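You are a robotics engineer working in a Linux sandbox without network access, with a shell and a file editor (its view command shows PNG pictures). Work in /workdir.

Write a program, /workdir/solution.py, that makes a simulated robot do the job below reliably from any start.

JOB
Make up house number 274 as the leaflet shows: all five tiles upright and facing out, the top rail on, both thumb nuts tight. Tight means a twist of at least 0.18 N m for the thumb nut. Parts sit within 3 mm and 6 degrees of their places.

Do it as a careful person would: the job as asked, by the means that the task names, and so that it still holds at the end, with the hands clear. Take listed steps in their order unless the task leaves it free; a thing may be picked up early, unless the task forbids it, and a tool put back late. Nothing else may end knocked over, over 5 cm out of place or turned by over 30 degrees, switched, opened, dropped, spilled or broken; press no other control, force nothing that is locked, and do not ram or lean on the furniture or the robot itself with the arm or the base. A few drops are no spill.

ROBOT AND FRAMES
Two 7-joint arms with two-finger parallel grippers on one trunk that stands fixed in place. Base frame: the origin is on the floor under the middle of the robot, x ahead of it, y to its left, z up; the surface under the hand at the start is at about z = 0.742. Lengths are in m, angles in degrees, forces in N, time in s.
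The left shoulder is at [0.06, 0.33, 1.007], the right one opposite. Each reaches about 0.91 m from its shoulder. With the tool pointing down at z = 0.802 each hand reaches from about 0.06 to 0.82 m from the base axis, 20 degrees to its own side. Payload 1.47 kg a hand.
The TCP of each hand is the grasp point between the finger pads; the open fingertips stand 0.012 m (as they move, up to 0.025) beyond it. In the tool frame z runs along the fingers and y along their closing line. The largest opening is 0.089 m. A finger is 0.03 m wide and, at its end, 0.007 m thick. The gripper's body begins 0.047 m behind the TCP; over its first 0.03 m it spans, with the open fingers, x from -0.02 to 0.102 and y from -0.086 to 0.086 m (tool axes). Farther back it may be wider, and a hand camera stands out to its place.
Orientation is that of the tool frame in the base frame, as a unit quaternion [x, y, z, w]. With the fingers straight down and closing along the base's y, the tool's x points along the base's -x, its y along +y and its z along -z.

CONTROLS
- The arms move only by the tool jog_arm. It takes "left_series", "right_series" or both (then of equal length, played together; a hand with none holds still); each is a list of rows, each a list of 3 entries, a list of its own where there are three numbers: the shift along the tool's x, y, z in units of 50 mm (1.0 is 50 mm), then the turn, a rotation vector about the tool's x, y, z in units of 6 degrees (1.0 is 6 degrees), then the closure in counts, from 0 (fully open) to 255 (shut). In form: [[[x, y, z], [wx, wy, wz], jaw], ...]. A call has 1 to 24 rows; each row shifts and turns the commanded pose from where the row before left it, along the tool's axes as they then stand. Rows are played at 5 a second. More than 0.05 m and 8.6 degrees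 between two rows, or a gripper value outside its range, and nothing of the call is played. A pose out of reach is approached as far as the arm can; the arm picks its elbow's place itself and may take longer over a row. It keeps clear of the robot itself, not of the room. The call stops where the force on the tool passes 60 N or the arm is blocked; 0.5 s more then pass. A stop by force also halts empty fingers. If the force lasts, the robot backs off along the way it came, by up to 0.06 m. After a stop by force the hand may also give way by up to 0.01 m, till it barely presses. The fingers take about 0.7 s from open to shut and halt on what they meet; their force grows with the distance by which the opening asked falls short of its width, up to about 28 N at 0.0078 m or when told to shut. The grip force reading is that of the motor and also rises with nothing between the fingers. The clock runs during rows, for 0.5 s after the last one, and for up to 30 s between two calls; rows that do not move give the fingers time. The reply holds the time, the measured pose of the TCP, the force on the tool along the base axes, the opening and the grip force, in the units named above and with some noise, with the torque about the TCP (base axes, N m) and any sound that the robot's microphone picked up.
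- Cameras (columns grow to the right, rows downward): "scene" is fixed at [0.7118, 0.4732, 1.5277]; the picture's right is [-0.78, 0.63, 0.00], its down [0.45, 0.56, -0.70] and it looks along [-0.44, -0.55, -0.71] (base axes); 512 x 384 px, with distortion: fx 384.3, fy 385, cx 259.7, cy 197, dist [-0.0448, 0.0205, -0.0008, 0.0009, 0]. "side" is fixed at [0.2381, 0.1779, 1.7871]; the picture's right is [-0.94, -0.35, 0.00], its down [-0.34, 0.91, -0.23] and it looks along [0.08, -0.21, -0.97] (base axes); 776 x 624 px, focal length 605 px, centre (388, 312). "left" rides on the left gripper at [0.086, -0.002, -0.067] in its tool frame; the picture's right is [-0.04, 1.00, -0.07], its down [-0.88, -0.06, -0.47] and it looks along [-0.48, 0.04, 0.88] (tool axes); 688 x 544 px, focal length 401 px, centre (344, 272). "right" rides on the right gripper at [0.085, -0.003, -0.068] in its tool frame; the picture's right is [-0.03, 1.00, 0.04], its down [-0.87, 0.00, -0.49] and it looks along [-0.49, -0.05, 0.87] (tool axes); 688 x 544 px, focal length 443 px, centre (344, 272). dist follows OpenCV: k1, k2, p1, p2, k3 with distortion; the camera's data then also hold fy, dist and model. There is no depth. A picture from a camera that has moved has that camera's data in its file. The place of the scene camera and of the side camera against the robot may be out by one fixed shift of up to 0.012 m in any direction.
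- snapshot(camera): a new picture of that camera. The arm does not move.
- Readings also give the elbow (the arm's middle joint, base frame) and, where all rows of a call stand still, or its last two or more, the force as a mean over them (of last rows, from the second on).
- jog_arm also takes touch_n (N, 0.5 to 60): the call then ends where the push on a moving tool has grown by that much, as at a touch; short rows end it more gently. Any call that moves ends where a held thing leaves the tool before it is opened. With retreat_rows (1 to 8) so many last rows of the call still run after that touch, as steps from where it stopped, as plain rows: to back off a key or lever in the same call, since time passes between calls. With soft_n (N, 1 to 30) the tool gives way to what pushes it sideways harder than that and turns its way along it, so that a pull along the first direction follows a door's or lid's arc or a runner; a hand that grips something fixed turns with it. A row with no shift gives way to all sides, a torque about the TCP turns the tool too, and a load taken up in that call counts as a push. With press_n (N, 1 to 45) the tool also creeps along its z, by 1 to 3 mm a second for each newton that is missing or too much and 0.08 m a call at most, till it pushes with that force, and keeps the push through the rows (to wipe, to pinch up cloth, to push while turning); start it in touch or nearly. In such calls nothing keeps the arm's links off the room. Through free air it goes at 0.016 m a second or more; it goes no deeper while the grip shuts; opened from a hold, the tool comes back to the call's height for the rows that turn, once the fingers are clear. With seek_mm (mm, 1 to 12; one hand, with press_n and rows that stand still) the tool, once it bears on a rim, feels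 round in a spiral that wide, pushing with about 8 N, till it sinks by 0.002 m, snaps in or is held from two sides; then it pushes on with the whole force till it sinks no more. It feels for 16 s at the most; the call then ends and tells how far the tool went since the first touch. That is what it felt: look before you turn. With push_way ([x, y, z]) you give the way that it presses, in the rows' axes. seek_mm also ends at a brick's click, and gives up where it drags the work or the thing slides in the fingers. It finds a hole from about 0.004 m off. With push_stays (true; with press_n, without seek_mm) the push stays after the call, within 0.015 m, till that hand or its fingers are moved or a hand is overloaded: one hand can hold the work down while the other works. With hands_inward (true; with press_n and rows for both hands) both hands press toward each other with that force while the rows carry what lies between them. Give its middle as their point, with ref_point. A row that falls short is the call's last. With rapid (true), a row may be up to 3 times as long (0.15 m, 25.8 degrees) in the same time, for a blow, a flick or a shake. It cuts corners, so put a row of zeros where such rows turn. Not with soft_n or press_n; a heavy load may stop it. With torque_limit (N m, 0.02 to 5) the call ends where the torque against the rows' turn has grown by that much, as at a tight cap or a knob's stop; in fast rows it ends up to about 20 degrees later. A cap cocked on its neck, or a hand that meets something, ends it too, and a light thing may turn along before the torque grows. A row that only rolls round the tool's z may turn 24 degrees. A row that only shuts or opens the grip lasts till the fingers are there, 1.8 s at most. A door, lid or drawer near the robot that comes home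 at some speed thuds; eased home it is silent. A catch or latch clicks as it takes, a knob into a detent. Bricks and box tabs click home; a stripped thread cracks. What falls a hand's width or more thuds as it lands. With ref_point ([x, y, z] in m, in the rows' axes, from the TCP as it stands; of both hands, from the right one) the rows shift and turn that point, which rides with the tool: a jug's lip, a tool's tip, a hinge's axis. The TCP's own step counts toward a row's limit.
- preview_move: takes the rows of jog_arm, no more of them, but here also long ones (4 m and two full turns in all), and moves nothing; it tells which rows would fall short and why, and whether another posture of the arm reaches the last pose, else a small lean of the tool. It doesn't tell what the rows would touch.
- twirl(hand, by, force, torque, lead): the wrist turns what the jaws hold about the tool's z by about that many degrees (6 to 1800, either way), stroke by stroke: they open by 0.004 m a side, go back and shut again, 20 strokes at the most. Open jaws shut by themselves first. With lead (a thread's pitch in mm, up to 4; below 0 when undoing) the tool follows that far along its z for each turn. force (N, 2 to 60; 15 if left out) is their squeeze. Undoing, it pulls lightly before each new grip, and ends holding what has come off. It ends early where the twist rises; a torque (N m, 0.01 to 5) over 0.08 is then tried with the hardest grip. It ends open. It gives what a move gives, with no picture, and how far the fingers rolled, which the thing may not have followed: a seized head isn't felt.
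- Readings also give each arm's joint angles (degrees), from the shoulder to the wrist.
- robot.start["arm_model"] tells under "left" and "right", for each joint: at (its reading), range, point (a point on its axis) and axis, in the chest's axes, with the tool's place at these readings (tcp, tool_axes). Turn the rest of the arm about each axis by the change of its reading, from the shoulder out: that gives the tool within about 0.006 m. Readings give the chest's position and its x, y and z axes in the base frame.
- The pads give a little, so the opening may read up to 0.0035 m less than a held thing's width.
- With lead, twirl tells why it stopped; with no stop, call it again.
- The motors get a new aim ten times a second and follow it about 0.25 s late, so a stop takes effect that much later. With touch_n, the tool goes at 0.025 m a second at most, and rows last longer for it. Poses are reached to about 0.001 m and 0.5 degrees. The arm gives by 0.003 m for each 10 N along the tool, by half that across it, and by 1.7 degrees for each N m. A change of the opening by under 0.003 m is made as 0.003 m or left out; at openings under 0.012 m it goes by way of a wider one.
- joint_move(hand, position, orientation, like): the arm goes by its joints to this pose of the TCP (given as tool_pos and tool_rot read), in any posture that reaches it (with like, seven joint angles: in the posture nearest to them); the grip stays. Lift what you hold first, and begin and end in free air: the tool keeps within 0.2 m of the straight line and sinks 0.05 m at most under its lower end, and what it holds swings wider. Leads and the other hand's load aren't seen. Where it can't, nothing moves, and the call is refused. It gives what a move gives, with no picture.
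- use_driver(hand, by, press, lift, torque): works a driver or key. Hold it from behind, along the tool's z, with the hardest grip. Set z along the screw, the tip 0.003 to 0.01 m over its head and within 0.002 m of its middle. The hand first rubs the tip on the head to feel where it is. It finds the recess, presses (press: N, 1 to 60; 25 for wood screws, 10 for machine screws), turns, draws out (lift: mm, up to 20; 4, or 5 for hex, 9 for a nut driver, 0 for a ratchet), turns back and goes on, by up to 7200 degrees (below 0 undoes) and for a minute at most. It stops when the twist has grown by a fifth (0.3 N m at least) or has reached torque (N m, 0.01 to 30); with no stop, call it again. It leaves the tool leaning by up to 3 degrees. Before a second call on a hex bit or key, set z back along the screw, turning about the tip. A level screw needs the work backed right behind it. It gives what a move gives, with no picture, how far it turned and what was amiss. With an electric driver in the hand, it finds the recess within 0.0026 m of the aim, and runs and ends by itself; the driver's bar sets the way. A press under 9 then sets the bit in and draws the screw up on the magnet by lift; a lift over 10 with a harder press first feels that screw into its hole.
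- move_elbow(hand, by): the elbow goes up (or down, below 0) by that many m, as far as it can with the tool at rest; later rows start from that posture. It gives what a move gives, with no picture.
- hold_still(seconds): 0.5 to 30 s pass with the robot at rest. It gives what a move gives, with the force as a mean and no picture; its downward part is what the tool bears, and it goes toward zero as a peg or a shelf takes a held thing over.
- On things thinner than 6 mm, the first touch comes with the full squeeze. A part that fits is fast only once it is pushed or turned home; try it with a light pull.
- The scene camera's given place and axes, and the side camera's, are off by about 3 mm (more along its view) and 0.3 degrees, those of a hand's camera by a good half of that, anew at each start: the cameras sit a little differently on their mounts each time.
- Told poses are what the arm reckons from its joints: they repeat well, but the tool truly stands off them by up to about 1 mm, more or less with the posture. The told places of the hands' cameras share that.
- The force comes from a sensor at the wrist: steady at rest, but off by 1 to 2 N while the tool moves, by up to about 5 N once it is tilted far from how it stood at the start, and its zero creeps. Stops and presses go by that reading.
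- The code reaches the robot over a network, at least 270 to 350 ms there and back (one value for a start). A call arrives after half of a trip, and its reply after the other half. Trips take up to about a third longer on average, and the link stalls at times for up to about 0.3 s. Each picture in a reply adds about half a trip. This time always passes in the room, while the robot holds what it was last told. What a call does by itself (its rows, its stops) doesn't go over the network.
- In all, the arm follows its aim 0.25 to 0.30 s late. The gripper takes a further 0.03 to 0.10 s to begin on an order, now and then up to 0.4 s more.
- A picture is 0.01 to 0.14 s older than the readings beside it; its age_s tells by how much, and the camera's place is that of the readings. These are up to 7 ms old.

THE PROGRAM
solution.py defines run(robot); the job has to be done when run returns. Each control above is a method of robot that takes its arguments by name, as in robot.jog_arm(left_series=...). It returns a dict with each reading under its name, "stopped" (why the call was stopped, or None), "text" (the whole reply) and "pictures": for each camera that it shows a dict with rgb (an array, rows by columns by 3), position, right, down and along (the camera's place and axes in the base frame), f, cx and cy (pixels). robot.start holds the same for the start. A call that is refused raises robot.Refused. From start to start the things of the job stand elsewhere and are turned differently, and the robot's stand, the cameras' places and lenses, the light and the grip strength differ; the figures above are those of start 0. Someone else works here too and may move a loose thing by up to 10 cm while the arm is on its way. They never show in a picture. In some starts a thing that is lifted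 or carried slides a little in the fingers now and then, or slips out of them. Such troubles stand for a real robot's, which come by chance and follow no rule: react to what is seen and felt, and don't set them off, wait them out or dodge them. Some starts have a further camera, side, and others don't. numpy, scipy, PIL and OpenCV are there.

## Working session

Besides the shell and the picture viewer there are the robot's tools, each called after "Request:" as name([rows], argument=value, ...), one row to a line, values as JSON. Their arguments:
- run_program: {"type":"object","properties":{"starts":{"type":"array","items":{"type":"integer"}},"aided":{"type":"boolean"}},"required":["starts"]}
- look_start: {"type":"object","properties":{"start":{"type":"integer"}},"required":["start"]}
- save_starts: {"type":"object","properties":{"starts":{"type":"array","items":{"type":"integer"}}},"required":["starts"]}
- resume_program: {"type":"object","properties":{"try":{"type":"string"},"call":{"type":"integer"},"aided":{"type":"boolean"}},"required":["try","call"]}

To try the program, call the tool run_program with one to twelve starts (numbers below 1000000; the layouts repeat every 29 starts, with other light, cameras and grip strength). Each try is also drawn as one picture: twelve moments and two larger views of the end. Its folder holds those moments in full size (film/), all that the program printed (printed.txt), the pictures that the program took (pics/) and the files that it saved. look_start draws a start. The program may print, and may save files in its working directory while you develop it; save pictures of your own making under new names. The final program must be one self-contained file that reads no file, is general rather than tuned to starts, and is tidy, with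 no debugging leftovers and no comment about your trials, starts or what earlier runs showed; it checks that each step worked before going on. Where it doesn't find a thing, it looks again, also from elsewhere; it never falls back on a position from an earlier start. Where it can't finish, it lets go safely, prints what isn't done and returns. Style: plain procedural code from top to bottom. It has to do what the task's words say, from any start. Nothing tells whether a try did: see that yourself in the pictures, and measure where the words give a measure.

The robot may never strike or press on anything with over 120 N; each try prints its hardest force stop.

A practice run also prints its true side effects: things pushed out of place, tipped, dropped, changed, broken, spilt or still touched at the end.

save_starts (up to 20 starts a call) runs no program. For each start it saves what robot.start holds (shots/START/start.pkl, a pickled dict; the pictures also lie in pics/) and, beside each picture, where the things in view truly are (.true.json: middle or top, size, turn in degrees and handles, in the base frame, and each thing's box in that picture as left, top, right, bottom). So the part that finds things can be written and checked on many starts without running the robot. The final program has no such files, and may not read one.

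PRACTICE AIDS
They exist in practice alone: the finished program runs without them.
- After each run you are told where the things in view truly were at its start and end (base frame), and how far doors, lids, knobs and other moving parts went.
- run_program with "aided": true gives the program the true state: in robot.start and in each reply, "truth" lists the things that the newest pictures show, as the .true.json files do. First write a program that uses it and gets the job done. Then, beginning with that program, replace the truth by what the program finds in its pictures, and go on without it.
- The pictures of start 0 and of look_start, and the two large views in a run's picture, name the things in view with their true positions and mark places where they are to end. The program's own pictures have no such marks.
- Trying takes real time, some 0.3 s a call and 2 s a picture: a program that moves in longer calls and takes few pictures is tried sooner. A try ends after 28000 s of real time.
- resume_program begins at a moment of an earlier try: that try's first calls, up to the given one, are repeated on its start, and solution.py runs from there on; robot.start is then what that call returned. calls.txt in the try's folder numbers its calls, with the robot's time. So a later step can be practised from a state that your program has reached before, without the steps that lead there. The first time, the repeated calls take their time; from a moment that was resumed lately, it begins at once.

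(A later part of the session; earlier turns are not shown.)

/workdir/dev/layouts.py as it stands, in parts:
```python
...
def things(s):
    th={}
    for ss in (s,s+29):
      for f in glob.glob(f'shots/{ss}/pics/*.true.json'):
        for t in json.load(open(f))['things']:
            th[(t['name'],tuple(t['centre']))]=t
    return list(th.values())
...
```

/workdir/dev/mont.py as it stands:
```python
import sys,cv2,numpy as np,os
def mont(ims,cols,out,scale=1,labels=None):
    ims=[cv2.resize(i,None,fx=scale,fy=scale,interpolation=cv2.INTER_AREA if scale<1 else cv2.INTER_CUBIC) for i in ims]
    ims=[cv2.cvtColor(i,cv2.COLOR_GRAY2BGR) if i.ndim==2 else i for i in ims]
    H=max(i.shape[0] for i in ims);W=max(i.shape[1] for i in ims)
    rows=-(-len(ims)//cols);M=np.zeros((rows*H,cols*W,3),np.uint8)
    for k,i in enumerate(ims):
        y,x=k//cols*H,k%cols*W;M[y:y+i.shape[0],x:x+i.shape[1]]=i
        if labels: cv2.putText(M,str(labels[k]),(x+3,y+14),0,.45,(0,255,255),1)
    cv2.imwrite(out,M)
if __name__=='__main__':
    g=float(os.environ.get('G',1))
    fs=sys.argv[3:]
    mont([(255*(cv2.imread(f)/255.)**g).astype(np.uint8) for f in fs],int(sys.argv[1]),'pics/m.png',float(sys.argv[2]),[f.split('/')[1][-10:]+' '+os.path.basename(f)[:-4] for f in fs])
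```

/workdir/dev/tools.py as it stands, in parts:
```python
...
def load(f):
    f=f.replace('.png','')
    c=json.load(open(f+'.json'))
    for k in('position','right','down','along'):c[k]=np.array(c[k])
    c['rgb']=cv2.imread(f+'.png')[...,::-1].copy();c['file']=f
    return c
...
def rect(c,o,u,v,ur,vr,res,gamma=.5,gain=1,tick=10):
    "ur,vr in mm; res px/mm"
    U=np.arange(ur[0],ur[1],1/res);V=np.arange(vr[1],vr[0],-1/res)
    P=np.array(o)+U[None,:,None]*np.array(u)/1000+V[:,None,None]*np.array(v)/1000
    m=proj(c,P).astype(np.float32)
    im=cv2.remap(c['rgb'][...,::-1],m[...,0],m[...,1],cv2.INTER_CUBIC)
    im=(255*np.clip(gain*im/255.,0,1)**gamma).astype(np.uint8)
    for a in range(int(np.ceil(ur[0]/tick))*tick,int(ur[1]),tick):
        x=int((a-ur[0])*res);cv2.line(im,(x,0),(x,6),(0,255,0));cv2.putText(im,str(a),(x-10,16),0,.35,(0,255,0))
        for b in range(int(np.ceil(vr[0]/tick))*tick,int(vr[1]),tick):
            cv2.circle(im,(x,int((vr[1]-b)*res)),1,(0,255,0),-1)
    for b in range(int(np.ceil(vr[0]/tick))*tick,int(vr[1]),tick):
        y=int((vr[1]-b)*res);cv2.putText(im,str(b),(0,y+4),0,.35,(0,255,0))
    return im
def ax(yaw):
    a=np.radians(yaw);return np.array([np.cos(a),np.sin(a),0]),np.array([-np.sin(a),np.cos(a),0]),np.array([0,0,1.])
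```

View /workdir/pics/m.png

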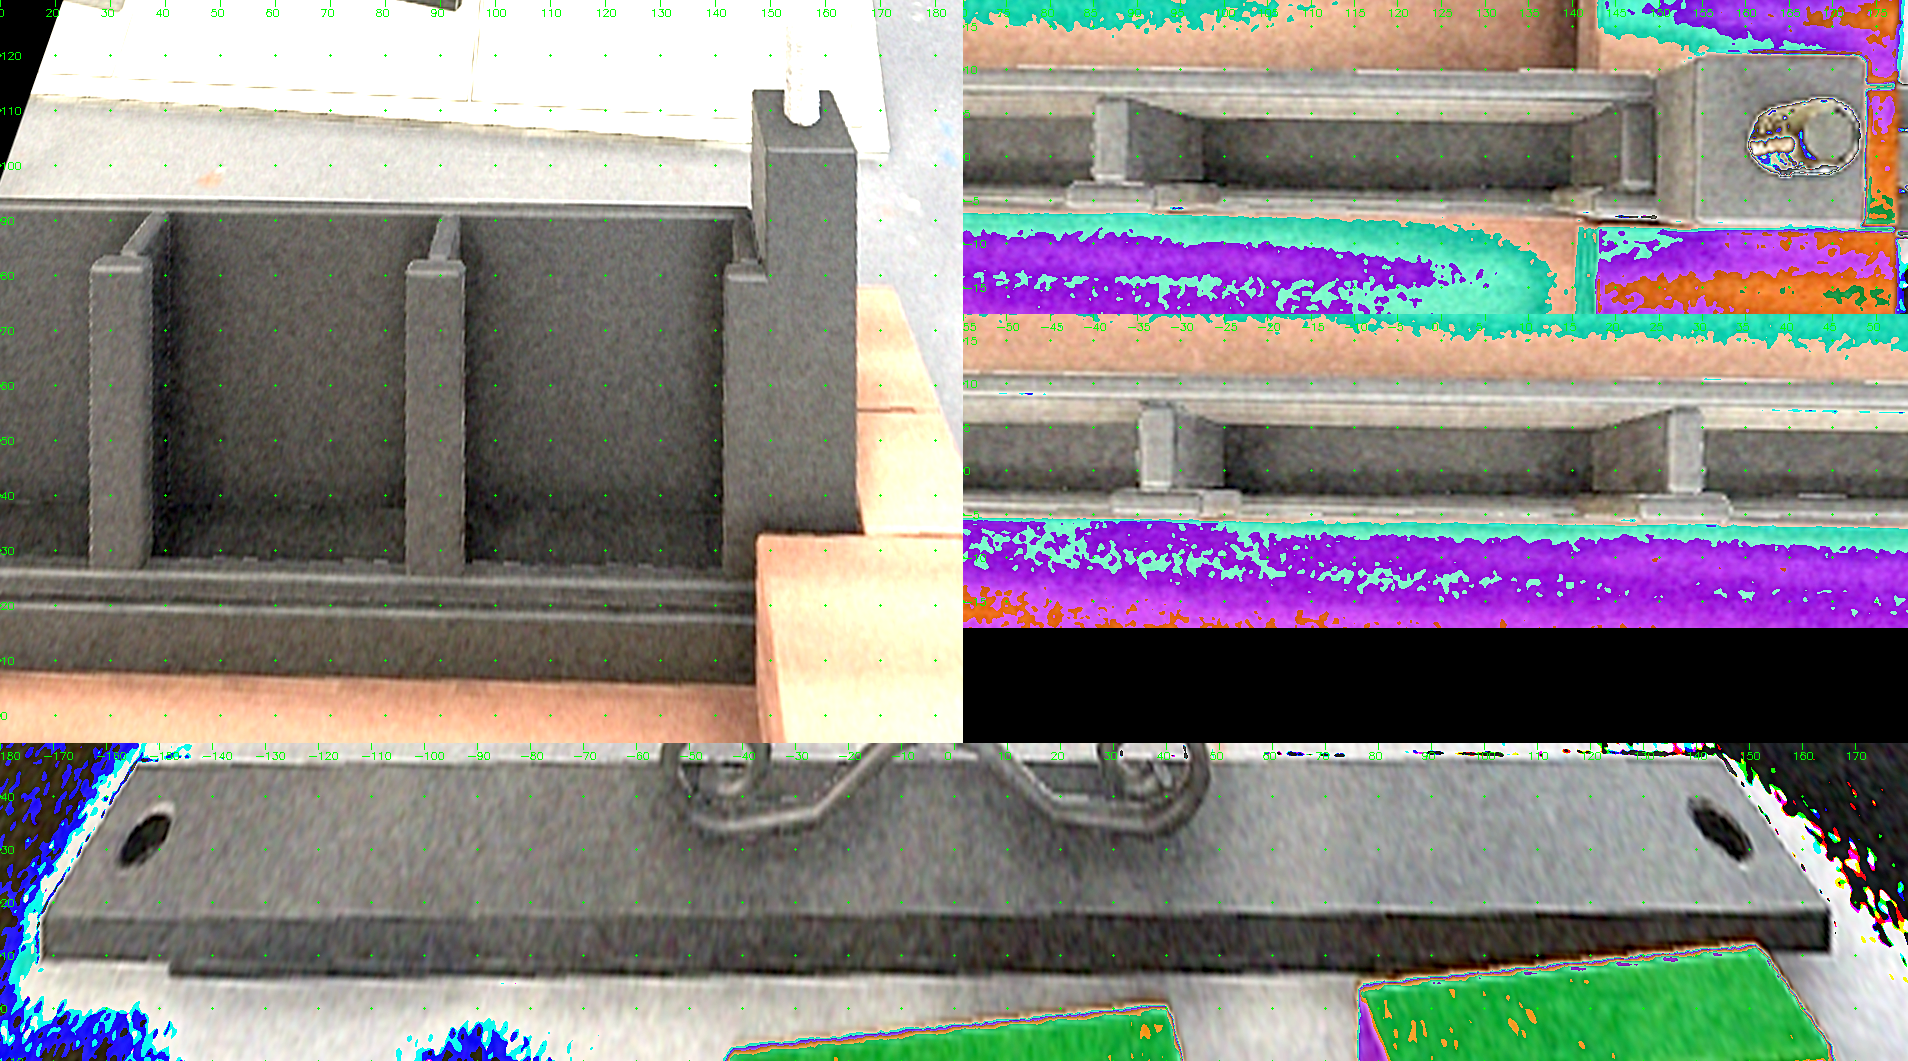

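```bash
cd /workdir; sed -i 's|gain\*im/255\.|gain*(im/255.)|' dev/tools.py; cat > dev/t2.py <<'E'
from tools import *
import pickle
from layouts import things
ims=[]
L=[12,18,19,21,28,13,14,23]
for s in L:
    z=[t for t in things(s) if 'nut' in t['name']][0]['foot_top_z'][0]
    ims.append(rect(load(f'shots/{s}/pics/000_side'),[0,0,z+.12],[0,-1,0],[1,0,0],(-500,700),(100,1100),.4,.7,1,100))
mont(ims,4,'pics/m.png',1,L)
for s in range(29):
    st=pickle.load(open(f'shots/{s}/start.pkl','rb'))
    T=things(s);f=[t for t in T if 'frame' in t['name']]
    sh=np.array([[.06,.33],[.06,-.33]])
    d=lambda p:np.linalg.norm(sh-np.array(p)[:2],axis=1)
    o=f"{s} {st['chest position']} "
    if f:
        f=f[0];u=ax(f['yaw'])[0]*f['size'][0]*.47
        o+=f"studs {d(f['centre']-u).round(2)} {d(f['centre']).round(2)} {d(f['centre']+u).round(2)}"
    o+=' nuts '+str([d(t['centre']).round(2).tolist() for t in T if 'nut' in t['name']][:3])+' tilemax %.2f min %.2f'%(max(d(t['centre']).min() for t in T if 'tile' in t['name'] and 'five' not in t['name']),min(d(t['centre']).min() for t in T if 'tile' in t['name']))
    print(o)
E
python3 dev/t2.py
```

```text
0 [-0.0, 0.0001, 1.007] studs [0.55 0.57] [0.64 0.48] [0.76 0.43] nuts [[0.33, 0.63], [0.86, 0.44]] tilemax 0.41 min 0.22
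1 [-0.0001, 0.0, 1.0069] studs [0.56 0.69] [0.64 0.61] [0.74 0.57] nuts [[0.6, 0.74], [0.77, 0.65]] tilemax 0.43 min 0.30
2 [-0.0, -0.0, 1.0071] studs [0.67 0.67] [0.8 0.7] [0.93 0.76] nuts [[0.46, 0.55], [0.94, 0.7]] tilemax 0.63 min 0.47
3 [0.0, 0.0002, 1.0069] studs [0.57 0.73] [0.69 0.74] [0.82 0.77] nuts [[0.47, 0.64], [0.9, 0.73], [0.47, 0.64]] tilemax 0.60 min 0.30
4 [0.0001, -0.0001, 1.007] studs [0.66 0.78] [0.72 0.7 ] [0.8  0.65] nuts [[0.53, 0.86], [0.87, 0.65]] tilemax 0.52 min 0.44
5 [0.0, 0.0001, 1.007] studs [0.72 0.5 ] [0.85 0.49] [0.98 0.53] nuts [[0.63, 0.55], [1.15, 0.58]] tilemax 0.42 min 0.31
6 [0.0001, -0.0001, 1.0069] studs [0.6  0.67] [0.68 0.6 ] [0.79 0.56] nuts [[0.52, 0.75], [0.79, 0.46]] tilemax 0.46 min 0.33
7 [-0.0002, 0.0002, 1.0069] studs [0.61 0.67] [0.7  0.59] [0.8  0.54] nuts [[0.32, 0.65], [0.89, 0.54]] tilemax 0.49 min 0.37
8 [0.0001, -0.0001, 1.007] studs [0.57 0.6 ] [0.67 0.52] [0.78 0.49] nuts [[0.43, 0.66], [0.86, 0.45]] tilemax 0.40 min 0.30
9 [0.0002, -0.0001, 1.007] studs [0.54 0.7 ] [0.67 0.71] [0.8  0.74] nuts [[0.57, 0.64], [0.79, 0.67]] tilemax 0.60 min 0.32
10 [-0.0, -0.0, 1.0069] studs [0.58 0.76] [0.71 0.77] [0.84 0.81] nuts [[0.45, 0.73], [0.93, 0.68]] tilemax 0.64 min 0.35
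11 [-0.0002, 0.0002, 1.0068] studs [0.53 0.62] [0.6  0.52] [0.7  0.46] nuts [[0.4, 0.68], [0.63, 0.39]] tilemax 0.41 min 0.22
12 [-0.0001, -0.0, 1.0068]  nuts [[0.59, 0.41], [1.05, 0.8]] tilemax 0.60 min 0.44
13 [-0.0, -0.0001, 1.0069] studs [0.55 0.82] [0.67 0.82] [0.8  0.86] nuts [[0.65, 0.77], [0.78, 0.8]] tilemax 0.68 min 0.30
14 [0.0, 0.0001, 1.0069] studs [0.75 0.46] [0.86 0.45] [0.98 0.48] nuts [[0.76, 0.29], [1.06, 0.57]] tilemax 0.34 min 0.23
15 [0.0, -0.0001, 1.0071] studs [0.56 0.74] [0.69 0.76] [0.83 0.8 ] nuts [[0.45, 0.64], [0.92, 0.85]] tilemax 0.65 min 0.39
16 [0.0002, 0.0002, 1.0069] studs [0.6  0.66] [0.68 0.59] [0.78 0.56] nuts [[0.47, 0.74], [0.85, 0.53]] tilemax 0.45 min 0.32
17 [-0.0, 0.0, 1.0071] studs [0.55 0.73] [0.68 0.73] [0.81 0.76] nuts [[0.45, 0.66], [0.85, 0.68]] tilemax 0.58 min 0.28
18 [0.0, -0.0001, 1.007]  nuts [[0.56, 0.74], [0.94, 0.7]] tilemax 0.54 min 0.46
19 [0.0001, -0.0, 1.0073]  nuts [[0.71, 0.86], [0.82, 0.66]] tilemax 0.59 min 0.53
20 [0.0, -0.0, 1.007] studs [0.73 0.53] [0.84 0.52] [0.96 0.56] nuts [[0.52, 0.53], [1.04, 0.59]] tilemax 0.46 min 0.31
21 [-0.0001, -0.0, 1.0069]  nuts [[0.51, 0.89], [0.79, 0.74]] tilemax 0.68 min 0.38
22 [-0.0001, -0.0001, 1.0071] studs [0.64 0.76] [0.7  0.66] [0.78 0.59] nuts [[0.69, 0.87], [0.77, 0.52]] tilemax 0.47 min 0.35
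23 [0.0, 0.0001, 1.007] studs [0.75 0.46] [0.85 0.45] [0.97 0.48] nuts [[0.64, 0.47], [1.04, 0.49]] tilemax 0.37 min 0.25
24 [0.0, -0.0003, 1.0068] studs [0.56 0.77] [0.69 0.78] [0.82 0.81] nuts [[0.48, 0.66], [0.63, 0.7]] tilemax 0.67 min 0.39
25 [-0.0003, -0.0001, 1.0071] studs [0.6 0.7] [0.66 0.6 ] [0.75 0.53] nuts [[0.47, 0.73], [0.83, 0.46]] tilemax 0.44 min 0.27
26 [0.0, -0.0, 1.007] studs [0.55 0.72] [0.69 0.74] [0.82 0.8 ] nuts [[0.46, 0.72], [0.64, 0.68]] tilemax 0.61 min 0.36
27 [-0.0001, -0.0001, 1.0071] studs [0.73 0.82] [0.79 0.75] [0.87 0.71] nuts [[0.56, 0.82], [0.74, 0.56]] tilemax 0.60 min 0.47
28 [0.0002, 0.0, 1.007]  nuts [[0.49, 0.71], [0.89, 0.64]] tilemax 0.67 min 0.50
```

View /workdir/pics/m.png

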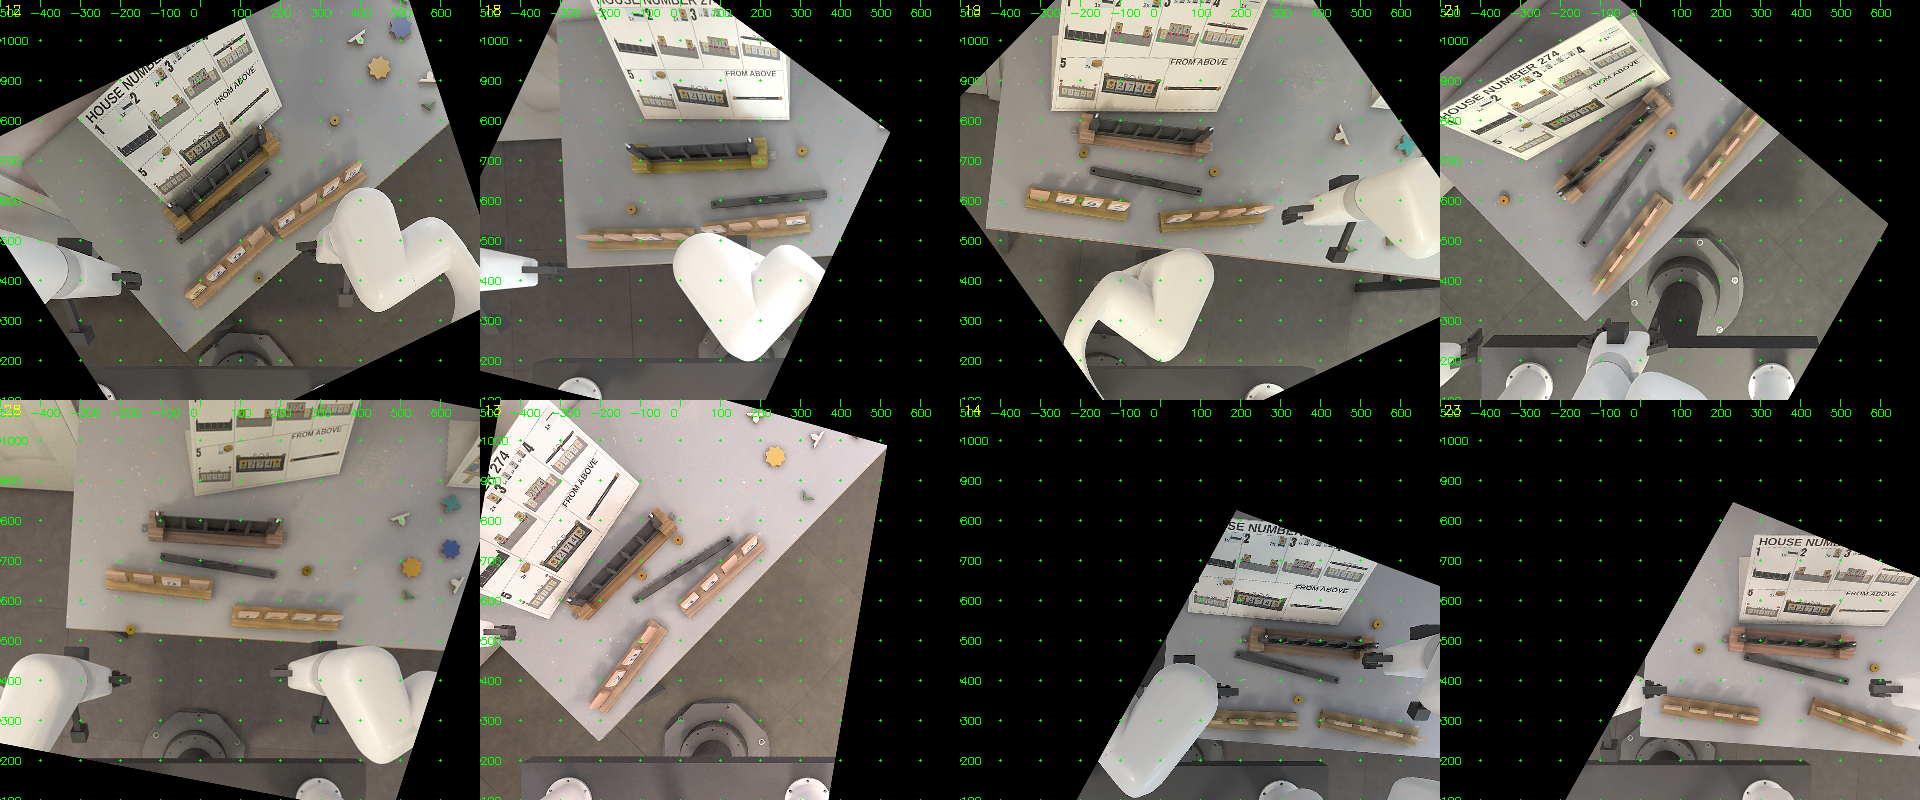

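```bash
cd /workdir
mkdir -p parts; cat > dev/lib1.py <<'E'
import numpy as np, cv2, pickle, json
from scipy.spatial.transform import Rotation as Rot
S={'jaw':{'left':0,'right':0}}
SH={'left':np.array([.06,.33,1.007]),'right':np.array([.06,-.33,1.007])}
def upd(r):
    if 'time_s' in r: S['r']=r
    return r
def mk(p,R):
    T=np.eye(4);T[:3,:3]=R;T[:3,3]=p;return T
def rv(w): return Rot.from_rotvec(w).as_matrix()
def pose(h):
    r=S['r']; return mk(r[h+'_tool_pos'],Rot.from_quat(r[h+'_tool_rot']).as_matrix())
D=np.diag([1.,-1,-1])
def ori(yaw,lean=0,way=0):
    a=np.radians(way)
    return rv(np.radians(lean)*np.array([np.sin(a),-np.cos(a),0]))@rv([0,0,np.radians(yaw)])@D
def split(h,T,q7=None):
    z=T[:3,2];a=np.cross([0,0,-1],z);n=np.linalg.norm(a)
    l=a/max(n,1e-9)*np.arctan2(n,-z[2]);x=rv(-l)@T[:3,0]
    d=T[:3,3]-.2*z-SH[h];az=np.arctan2(d[1],d[0])
    mid=az if q7 is None else az-np.radians(q7)*SG[h]
    return l,mid+(np.arctan2(x[1],x[0])-mid+np.pi)%(2*np.pi)-np.pi
SG={'left':-1,'right':1}
def rows(T,Ts,jaw):
    out=[]
    for U in Ts:
        E=np.linalg.inv(T)@U;out.append([(E[:3,3]/.05).tolist(),(np.degrees(Rot.from_matrix(E[:3,:3]).as_rotvec())/6).tolist(),jaw]);T=U
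    return out
def go(robot,h,T,**k):
    T0=pose(h);l0,y0=split(h,T0,S['r'][h+'_joint angles'][6]);l1,y1=split(h,T)
    n=int(max(1,np.ceil(np.linalg.norm(T[:3,3]-T0[:3,3])/.045),np.ceil(np.degrees(np.linalg.norm(l1-l0)+abs(y1-y0))/8)))
    Ts=[mk(T0[:3,3]+(T[:3,3]-T0[:3,3])*t,rv(l0+(l1-l0)*t)@rv([0,0,y0+(y1-y0)*t])@D) for t in np.arange(1,n+1)/n]
    rs=rows(T0,Ts,S['jaw'][h])
    for i in range(0,len(rs),24):
        r=upd(robot.jog_arm(**{h+'_series':rs[i:i+24]},**k))
        if r['stopped']: print('stopped',r['stopped']);break
    E=pose(h)
    print('go',h,np.round(T[:3,3],3),'err',np.round((E-T)[:3,3]*1000,1),np.degrees(Rot.from_matrix(E[:3,:3]@T[:3,:3].T).as_rotvec()).round(2),r[h+'_joint angles'],r[h+'_elbow'],r[h+'_contact_force'],r['time_s'])
    return r
def aim(h,target,R,dist):
    ca=np.array([-.33,0,.944])
    return mk(np.array(target)-R@(np.array([.086,0,-.067])+ca*dist),R)
E
cat dev/lib1.py > solution.py; cat >> solution.py <<'E'
def run(robot):
    upd(robot.start)
    go(robot,'left',mk([.35,.4,1.12],ori(0,10)))
    h='right'
    go(robot,h,mk([.45,-.3,1.12],ori(0,29)))
    T=mk([.5,-.2,1.0],ori(90))
    for i in range(4): go(robot,h,T)
    for i in range(8):
        r=upd(robot.jog_arm(right_series=[[[.004 if i<4 else -.004,0,0],[0,0,0],0]]));print(r['right_tool_pos'])
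    for p,R in (([.75,-.5,.95],ori(0)),([.86,-.5,.95],ori(0,30)),([.9,-.5,.95],ori(0,45)),([.9,-.5,.95],ori(0,45)),([.9,-.5,.95],ori(0,45)),([.85,-.5,.95],ori(30,45,30)),([.85,-.5,.95],ori(-30,45,-30)),([.6,-.5,1.],ori(-170)),([.6,-.5,1.],ori(140)),([.28,-.33,1.],ori(0)),([.28,-.33,1.],ori(-90)),([.28,-.33,.93],ori(160))):
        go(robot,h,mk(p,R))
    # gripper pictures
    go(robot,h,mk([.45,-.1,1.1],ori(0)))
    go(robot,'left',aim('left',[.45,-.1,1.11],ori(-90,85,-90),.26));robot.snapshot(camera='left')
    go(robot,h,mk([.45,-.1,1.1],ori(-90)));robot.snapshot(camera='left');robot.snapshot(camera='right')
    for j in (110,190):
        S['jaw'][h]=j;go(robot,h,mk([.45,-.1,1.1],ori(-90)));robot.hold_still(seconds=1);robot.snapshot(camera='left');robot.snapshot(camera='right')
    S['jaw'][h]=0
    go(robot,h,mk([.3,-.5,1.1],ori(0)))
    h='left'
    go(robot,h,aim(h,[.42,-.03,.75],ori(-100,75,-100),.30));robot.snapshot(camera='left')
    go(robot,h,mk([.4,.05,1.0],ori(0)))
    go(robot,h,aim(h,[.42,-.04,.75],ori(40,-15,40),.27));robot.snapshot(camera='left')
E
```

```text
(no output)
```

Request:
run_program(starts=[0], aided=true)

```text
start 0: the program ran to its end; ended at 115 s after 49 calls; force stops 4, the hardest at 98 N; side effects: none; picture: runs/005_start0/film.png
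truly, at the start (base frame, m): sprig tile middle [0.323, -0.02, 0.792], turned -84.0 degrees; number two tile middle [0.306, 0.133, 0.792], turned -84.0 degrees; number seven tile middle [0.299, -0.246, 0.792], turned 81.0 degrees; number four tile middle [0.287, -0.322, 0.792], turned -100.0 degrees; sprig tile middle [0.298, 0.21, 0.792], turned -83.0 degrees; top rail middle [0.384, -0.19, 0.762], turned -103.0 degrees; thumb nut middle [0.374, 0.215, 0.749], turned -17.0 degrees; thumb nut middle [0.494, -0.412, 0.749], turned 149.0 degrees; sign frame middle [0.501, -0.138, 0.814], turned -93.0 degrees; number one tile middle [0.312, -0.17, 0.792], turned -99.0 degrees; number nine tile middle [0.314, 0.056, 0.792], turned -84.0 degrees; leaflet middle [0.745, -0.172, 0.879], turned -98.0 degrees; slotted holder middle [0.293, -0.284, 0.753], turned -99.0 degrees; slotted holder middle [0.31, 0.095, 0.753], turned -84.0 degrees; number five tile middle [0.274, -0.398, 0.792], turned -99.0 degrees
truly, at the end (base frame, m): sprig tile middle [0.323, -0.02, 0.792], turned -84.0 degrees; number two tile middle [0.306, 0.133, 0.792], turned -84.0 degrees; number seven tile middle [0.299, -0.246, 0.792], turned 81.0 degrees; number four tile middle [0.287, -0.322, 0.792], turned -100.0 degrees; sprig tile middle [0.298, 0.21, 0.792], turned -83.0 degrees; top rail middle [0.384, -0.19, 0.762], turned -103.0 degrees; thumb nut middle [0.374, 0.215, 0.749], turned -17.0 degrees; thumb nut middle [0.494, -0.412, 0.749], turned 149.0 degrees; sign frame middle [0.501, -0.138, 0.814], turned -93.0 degrees; number nine tile middle [0.314, 0.056, 0.792], turned -84.0 degrees; slotted holder middle [0.31, 0.095, 0.753], turned -84.0 degrees; number one tile middle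 [0.312, -0.17, 0.792], turned -99.0 degrees; number five tile middle [0.274, -0.398, 0.792], turned -99.0 degrees; leaflet middle [0.745, -0.172, 0.879], turned -98.0 degrees; slotted holder middle [0.293, -0.284, 0.753], turned -99.0 degrees; star piece middle [0.343, -0.694, 0.748], turned -77.0 degrees
3, 59.5, -22.5, 45.6, 62.6, 59.0, -73.1] [0.3291, -0.4, 1.114] [-2.9, -2.2, -0.8] 40.6
go right [ 0.85 -0.5   0.95] err [1.7 1.2 2.4] [ 0.13 -0.42  0.37] [23.1, 61.6, -55.7, 68.3, 50.5, 28.2, -1.2] [0.327, -0.2629, 1.1211] [-0.7, 0.2, -1.1] 44.4
go right [ 0.6 -0.5  1. ] err [-0.8  0.2  0. ] [-0.22 -0.13  0.1 ] [37.7, 48.3, -85.5, 86.0, 48.1, 89.1, 123.6] [0.2669, -0.2362, 1.1989] [0.1, 0.2, -0.1] 50.0
go right [ 0.6 -0.5  1. ] err [-0.6 -0.4 -0.3] [0.15 0.07 0.12] [10.8, 21.0, -34.9, 88.4, 12.4, 74.7, -165.7] [0.208, -0.332, 1.2649] [-0.2, -0.4, -0.2] 59.6
go right [ 0.28 -0.33  1.  ] err [-0.2 -0.6  0.5] [-0.11 -0.11  0.  ] [3.2, -54.3, -2.2, 152.7, -2.0, 81.4, 2.2] [-0.147, -0.3441, 1.2211] [0.0, 0.0, 0.0] 64.1
go right [ 0.28 -0.33  1.  ] err [0.1 0.5 0.6] [-0.16 -0.   -0.  ] [-23.4, -56.6, 16.1, 152.1, 13.4, 83.7, 74.1] [-0.1331, -0.2302, 1.21] [0.2, -0.2, 0.2] 67.4
go right [ 0.28 -0.33  0.93] err [-0.3  0.1  0.1] [0.15 0.21 0.08] [44.5, -66.3, -36.5, 161.4, -33.2, 81.6, -126.7] [-0.0969, -0.5279, 1.1641] [0.2, -0.1, 0.4] 75.6
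go right [ 0.45 -0.1   1.1 ] err [-0.1  0.9 -0.4] [-0.11  0.11  0.  ] [32.6, -4.5, -1.8, 100.2, -0.2, 84.5, 30.8] [0.0851, -0.316, 1.3031] [-0.1, -0.1, 0.3] 80.8
go left [0.45  0.078 1.125] err [0.4 0.2 0. ] [ 0.04  0.   -0.11] [88.1, -46.9, -67.2, 136.2, 55.9, 44.7, -109.7] [0.102, 0.532, 1.2218] [1.5, 0.9, 2.2] 86.0
go right [ 0.45 -0.1   1.1 ] err [ 0.2  0.1 -0.1] [ 0.24 -0.08  0.08] [28.3, -4.8, 2.1, 100.5, 0.3, 84.2, 120.3] [0.0839, -0.3149, 1.3031] [-0.1, 0.1, 0.2] 89.8
go right [ 0.45 -0.1   1.1 ] err [ 0.3 -0.2  0. ] [-0.16  0.16 -0.  ] [28.3, -4.4, 2.1, 99.9, 0.1, 84.8, 120.4] [0.085, -0.314, 1.303] [0.1, -0.3, 0.3] 92.5
go right [ 0.45 -0.1   1.1 ] err [-0.5  0.4 -0.1] [ 0.16 -0.16 -0.  ] [28.3, -4.9, 2.1, 100.6, 0.3, 84.2, 120.4] [0.083, -0.3148, 1.3027] [-0.1, -0.1, 0.3] 96.9
go right [ 0.3 -0.5  1.1] err [-1.1  0.3  1. ] [-0.11  0.34 -0.11] [32.6, -53.2, -37.7, 123.7, -30.0, 101.5, 1.5] [-0.099, -0.4698, 1.2161] [-0.1, -0.2, -0.1] 103.1
go left [0.456 0.172 0.819] err [ 0.  -0.1 -1.1] [-0.02 -0.17 -0.09] [113.2, -56.7, -119.9, 128.6, 27.9, 52.2, -132.0] [0.2041, 0.5498, 1.1458] [1.4, 0.9, 2.1] 105.6
go left [0.4  0.05 1.  ] err [ 0.8 -0.3  1.2] [-0.23  0.    0.23] [67.6, -7.5, -26.8, 118.7, -3.5, 68.0, 42.5] [0.085, 0.332, 1.3041] [0.0, 0.1, 0.3] 111.6
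go left [ 0.46  -0.007  0.931] err [ 0.3  0.1 -0.5] [ 0.48  0.21 -0.09] [60.2, 17.2, -29.1, 103.5, 24.0, 68.5, 61.5] [0.1472, 0.2302, 1.2731] [-0.2, 0.6, 0.7] 113.9
```

```bash
cd /workdir; head -20 runs/005_start0/printed.txt; G=0.6 python3 dev/mont.py 4 0.72 $(ls runs/005_start0/pics/*.png | grep -v 000_ | grep -v $(ls runs/005_start0/pics/*right.png | tail -2 | head -1)) 
```

```text
go left [0.35 0.4  1.12] err [-0.4  0.1 -0.2] [0.1  0.24 0.12] [10.7, -44.5, -15.7, 129.6, -10.8, 84.0, -1.2] [-0.1041, 0.3761, 1.2511] [0.0, -0.4, -0.2] 5.6
go right [ 0.45 -0.3   1.12] err [ 0.3 -0.1  0.3] [-0.11  0.15 -0.03] [35.6, -42.4, -20.8, 135.4, -25.8, 58.6, 24.9] [-0.0598, -0.4391, 1.256] [-0.1, -0.7, -0.2] 12.7
go right [ 0.5 -0.2  1. ] err [0.  0.6 0.5] [-0.   -0.16  0.08] [65.4, -5.1, -47.2, 115.2, -4.1, 68.0, -70.3] [0.0989, -0.337, 1.302] [-0.2, 0.2, 0.0] 16.7
go right [ 0.5 -0.2  1. ] err [-0.8  0.2 -0.5] [-0.   -0.16  0.08] [65.3, -5.2, -47.2, 115.5, -4.2, 67.9, -70.3] [0.099, -0.3379, 1.3019] [0.0, 0.1, 0.1] 17.8
go right [ 0.5 -0.2  1. ] err [ 1.   0.  -0.4] [0.24 0.24 0.16] [65.2, -4.5, -47.5, 114.9, -3.2, 68.2, -71.1] [0.0999, -0.3351, 1.3021] [-0.2, 0.3, -0.1] 18.9
go right [ 0.5 -0.2  1. ] err [ 0.  -0.4  0.6] [-0.   -0.32 -0.32] [65.2, -5.1, -47.1, 115.2, -4.1, 68.0, -69.9] [0.0989, -0.338, 1.3019] [0.0, -0.1, -0.1] 20.0
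[0.4991, -0.1999, 1.0006]
[0.4992, -0.2, 1.0006]
[0.4992, -0.2, 1.0006]
[0.4991, -0.2, 1.0006]
[0.4991, -0.2, 1.0006]
[0.4991, -0.2, 1.0006]
[0.4992, -0.2, 1.0006]
[0.4991, -0.2, 1.0006]
go right [ 0.75 -0.5   0.95] err [-12.6  15.9   2.4] [-0.23  0.11  4.93] [-4.6, 65.6, -44.2, 22.3, 39.6, 97.8, -25.1] [0.3382, -0.389, 1.0942] [0.1, 0.0, 0.0] 32.2
stopped stopped in row 5 (right hand): the force on the tool passed its limit at 82 N (the readings are from after the stop); the commanded pose is now the measured one
go right [ 0.86 -0.5   0.95] err [-25.6  -4.  -12.8] [-0.72  3.29  0.04] [5.2, 60.1, -44.2, 49.8, 51.2, 57.5, -32.5] [0.3353, -0.3421, 1.1209] [-0.9, -2.8, -3.7] 34.2
stopped stopped in row 3 (right hand): the force on the tool passed its limit at 81 N (the readings are from after the stop); the commanded pose is now the measured one
go right [ 0.9  -0.5   0.95] err [-34.2   3.  -19.6] [ 1.75  0.44 -2.13] [7.2, 56.5, -34.5, 63.0, 64.9, 31.9, -46.3] [0.33, -0.326, 1.1329] [0.1, -3.2, -2.1] 35.7
stopped stopped in row 1 (right hand): the force on the tool passed its limit at 88 N (the readings are from after the stop); the commanded pose is now the measured one
```

View /workdir/pics/m.png

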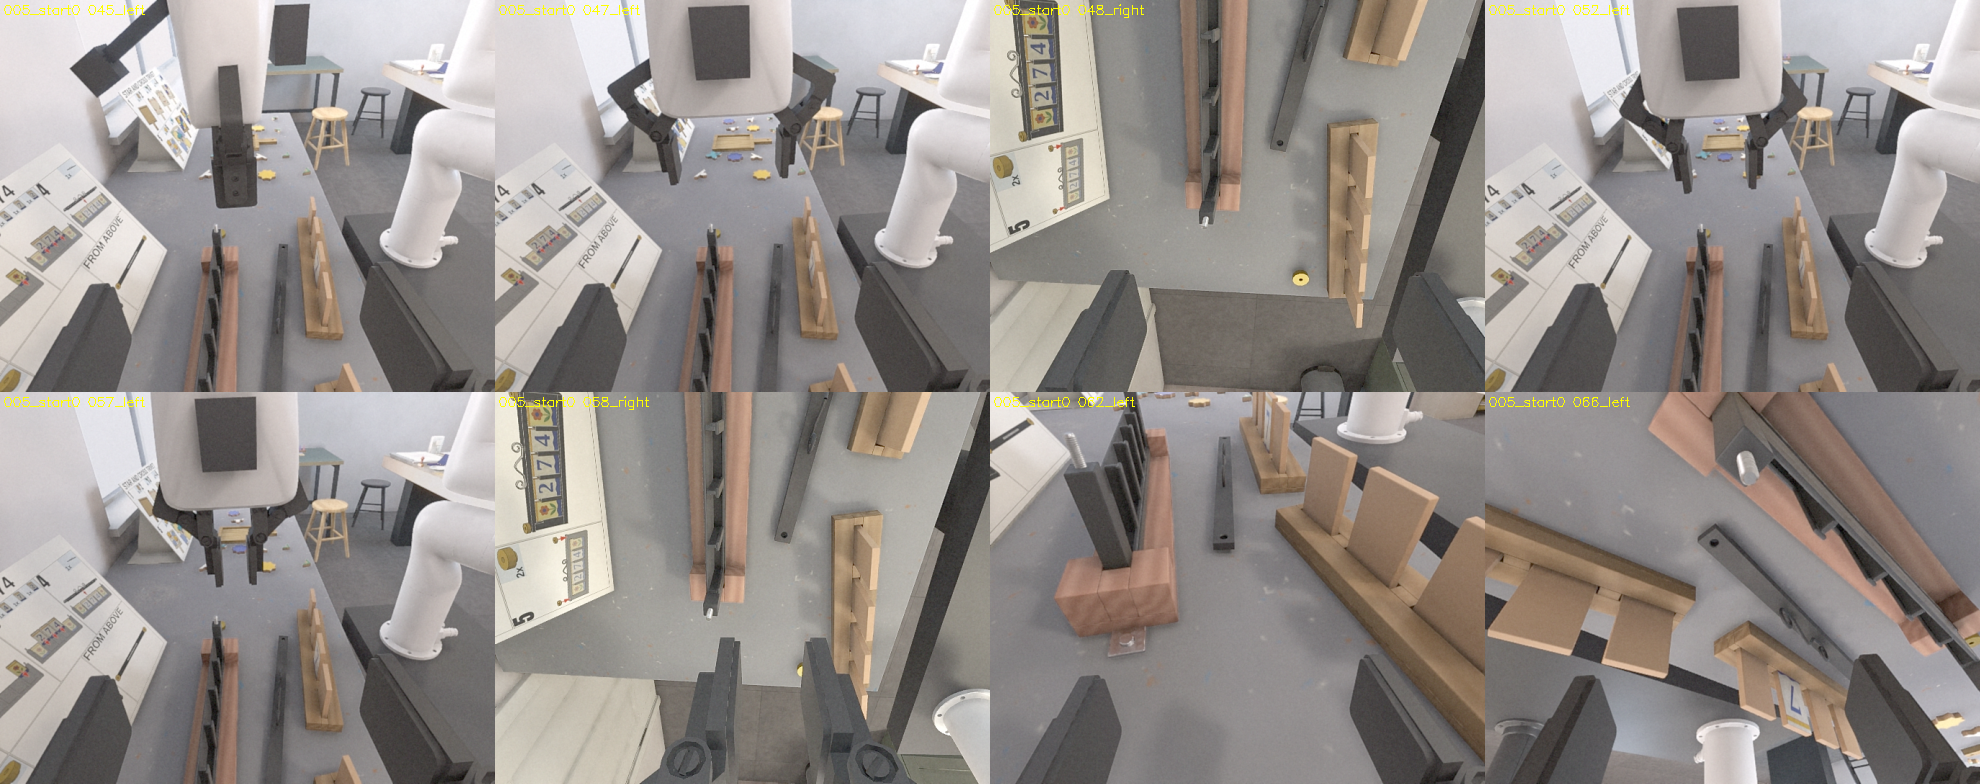

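```bash
cd /workdir; ls runs/005_start0/film; cp $(ls runs/005_start0/film/* | sed -n 5p) pics/f.png
```

```text
00_0s.png
01_11s.png
02_17s.png
03_28s.png
04_41s.png
05_50s.png
06_64s.png
07_73s.png
08_86s.png
09_99s.png
10_106s.png
11_115s.png
```

View /workdir/pics/f.png

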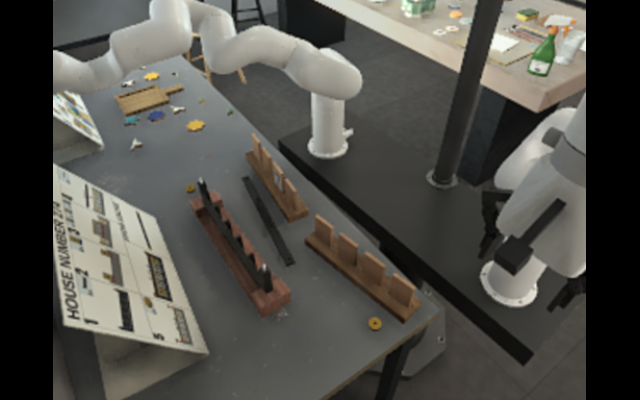

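```bash
cd /workdir; cat dev/lib1.py > solution.py; cat >> solution.py <<'E'
def run(robot):
    upd(robot.start)
    h='right'
    T=mk([.5,-.25,1.05],ori(0))
    go(robot,h,T)
    def step(d,w,n,rows=1,**k):
        print('step',d,w,rows,k)
        for i in range(n):
            r=upd(robot.jog_arm(right_series=[[[x/50/rows for x in d],[x/6/rows for x in w],0]]*rows,**k))
            E=np.linalg.inv(T)@pose(h)
            print('  ',(E[:3,3]*1000).round(1),np.degrees(Rot.from_matrix(E[:3,:3]).as_rotvec()).round(2),r['right_joint angles'])
    step([0,0,0],[0,0,0],2)
    step([.2,0,0],[0,0,0],10)
    step([-.2,0,0],[0,0,0],10)
    step([0,.3,0],[0,0,0],8)
    step([0,-.7,0],[0,0,0],6)
    step([0,0,0],[0,0,.15],8)
    step([0,0,0],[0,.15,0],8)
    step([0,0,.3],[0,0,0],6,touch_n=5)
    for i in range(3):
        step([0,0,30.3],[0,0,0],1,3)
        step([0,0,-30.3],[0,0,0],1,3)
E
```

```text
(no output)
```

Request:
run_program(starts=[0], aided=true)

```text
start 0: the program ran to its end; ended at 77 s after 65 calls; force stops 0; side effects: none; picture: runs/006_start0/film.png
truly, at the start (base frame, m): sprig tile middle [0.323, -0.02, 0.792], turned -84.0 degrees; number two tile middle [0.306, 0.133, 0.792], turned -84.0 degrees; number seven tile middle [0.299, -0.246, 0.792], turned 81.0 degrees; number four tile middle [0.287, -0.322, 0.792], turned -100.0 degrees; sprig tile middle [0.298, 0.21, 0.792], turned -83.0 degrees; top rail middle [0.384, -0.19, 0.762], turned -103.0 degrees; thumb nut middle [0.374, 0.215, 0.749], turned -17.0 degrees; thumb nut middle [0.494, -0.412, 0.749], turned 149.0 degrees; sign frame middle [0.501, -0.138, 0.814], turned -93.0 degrees; number one tile middle [0.312, -0.17, 0.792], turned -99.0 degrees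; number nine tile middle [0.314, 0.056, 0.792], turned -84.0 degrees; leaflet middle [0.745, -0.172, 0.879], turned -98.0 degrees; slotted holder middle [0.293, -0.284, 0.753], turned -99.0 degrees; slotted holder middle [0.31, 0.095, 0.753], turned -84.0 degrees; number five tile middle [0.274, -0.398, 0.792], turned -99.0 degrees
truly, at the end (base frame, m): sprig tile middle [0.323, -0.02, 0.792], turned -84.0 degrees; number two tile middle [0.306, 0.133, 0.792], turned -84.0 degrees; number seven tile middle [0.299, -0.246, 0.792], turned 81.0 degrees; number four tile middle [0.287, -0.322, 0.792], turned -100.0 degrees; sprig tile middle [0.298, 0.21, 0.792], turned -83.0 degrees; top rail middle [0.384, -0.19, 0.762], turned -103.0 degrees; thumb nut middle [0.374, 0.215, 0.749], turned -17.0 degrees; thumb nut middle [0.494, -0.412, 0.749], turned 149.0 degrees; sign frame middle [0.501, -0.138, 0.814], turned -93.0 degrees; number one tile middle [0.312, -0.17, 0.792], turned -99.0 degrees; number nine tile middle [0.314, 0.056, 0.792], turned -84.0 degrees; leaflet middle [0.745, -0.172, 0.879], turned -98.0 degrees; slotted holder middle [0.31, 0.095, 0.753], turned -84.0 degrees; slotted holder middle [0.293, -0.284, 0.753], turned -99.0 degrees; number five tile middle [0.274, -0.398, 0.792], turned -99.0 degrees
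.2, -7.9, 76.5, 17.0]
   [-0.1 -2.   0. ] [0.11 0.11 0.46] [64.2, -10.1, -49.5, 110.2, -7.8, 76.4, 17.5]
   [-0.1 -2.   0. ] [0.11 0.11 0.46] [64.3, -10.1, -49.5, 110.2, -7.8, 76.5, 17.5]
   [-0.1 -2.   0. ] [0.11 0.11 0.46] [64.3, -10.1, -49.5, 110.2, -7.8, 76.4, 17.5]
   [-0.1 -2.   0. ] [0.11 0.11 1.03] [64.2, -10.1, -49.4, 110.2, -7.8, 76.4, 18.0]
   [-0.1 -2.   0. ] [0.11 0.11 1.03] [64.2, -10.1, -49.4, 110.2, -7.8, 76.4, 18.0]
   [-0.1 -2.   0. ] [0.11 0.11 1.03] [64.2, -10.1, -49.4, 110.2, -7.8, 76.4, 18.0]
step [0, 0, 0] [0, 0.15, 0] 1 {}
   [-0.1 -2.   0. ] [0.11 0.11 1.03] [64.2, -10.1, -49.4, 110.2, -7.8, 76.4, 18.0]
   [-0.1 -2.   0. ] [0.11 0.11 1.03] [64.2, -10.1, -49.4, 110.2, -7.8, 76.4, 18.0]
   [-0.1 -2.   0. ] [0.11 0.11 1.03] [64.2, -10.1, -49.4, 110.2, -7.8, 76.4, 18.0]
   [-0.3 -2.1  0.1] [-0.23  0.46  1.03] [64.1, -10.5, -49.0, 110.5, -8.5, 76.1, 18.5]
   [-0.2 -2.3  0.1] [0.23 0.8  1.03] [64.0, -11.0, -48.9, 110.9, -8.5, 75.6, 18.6]
   [-0.1 -2.3  0. ] [0.23 0.8  1.03] [64.0, -10.9, -49.0, 110.9, -8.5, 75.7, 18.6]
   [-0.1 -2.3  0. ] [0.23 0.8  1.03] [64.0, -11.0, -49.0, 110.9, -8.5, 75.7, 18.6]
   [ 0.  -2.1  0. ] [-0.11  1.15  1.03] [64.0, -11.3, -48.6, 111.2, -9.2, 75.3, 19.1]
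step [0, 0, 0.3] [0, 0, 0] 1 {'touch_n': 5}
   [ 0.  -2.2  0.1] [-0.11  1.15  1.03] [64.0, -11.3, -48.6, 111.2, -9.2, 75.3, 19.1]
   [ 0.1 -2.2  0.9] [-0.11  1.15  1.03] [63.9, -11.2, -48.6, 111.4, -9.2, 75.2, 19.1]
   [ 0.1 -2.2  0.9] [-0.11  1.15  1.03] [63.9, -11.2, -48.6, 111.4, -9.2, 75.2, 19.1]
   [ 0.1 -2.2  0.9] [-0.11  1.15  1.03] [63.9, -11.2, -48.6, 111.4, -9.2, 75.2, 19.1]
   [ 0.1 -2.2  0.9] [-0.11  1.15  1.03] [63.9, -11.2, -48.6, 111.4, -9.2, 75.2, 19.1]
   [ 0.  -2.2  2.1] [-0.11  1.15  1.03] [63.9, -11.2, -48.6, 111.5, -9.2, 75.0, 19.1]
step [0, 0, 30.3] [0, 0, 0] 3 {}
   [ 0.7 -2.2 32.3] [-0.11  1.15  1.03] [63.2, -10.3, -48.9, 115.9, -8.7, 70.0, 18.6]
step [0, 0, -30.3] [0, 0, 0] 3 {}
   [-0.2 -2.5  1.8] [-0.11  1.15  1.03] [62.8, -11.1, -47.6, 111.6, -8.9, 74.9, 18.9]
step [0, 0, 30.3] [0, 0, 0] 3 {}
   [ 1.1 -1.6 32.3] [-0.11  1.15  1.03] [62.1, -10.0, -48.0, 115.9, -8.4, 69.9, 18.3]
step [0, 0, -30.3] [0, 0, 0] 3 {}
   [ 0.4 -1.8  1.4] [-0.11  1.26  1.03] [65.1, -11.5, -49.6, 111.5, -9.5, 75.1, 19.3]
step [0, 0, 30.3] [0, 0, 0] 3 {}
   [ 0.5 -1.8 31.9] [-0.11  1.15  0.92] [64.3, -10.6, -49.9, 115.9, -9.0, 70.1, 18.9]
step [0, 0, -30.3] [0, 0, 0] 3 {}
   [-0.1 -2.2  2. ] [-0.11  1.15  0.92] [63.9, -11.3, -48.6, 111.6, -9.2, 75.0, 19.1]
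```

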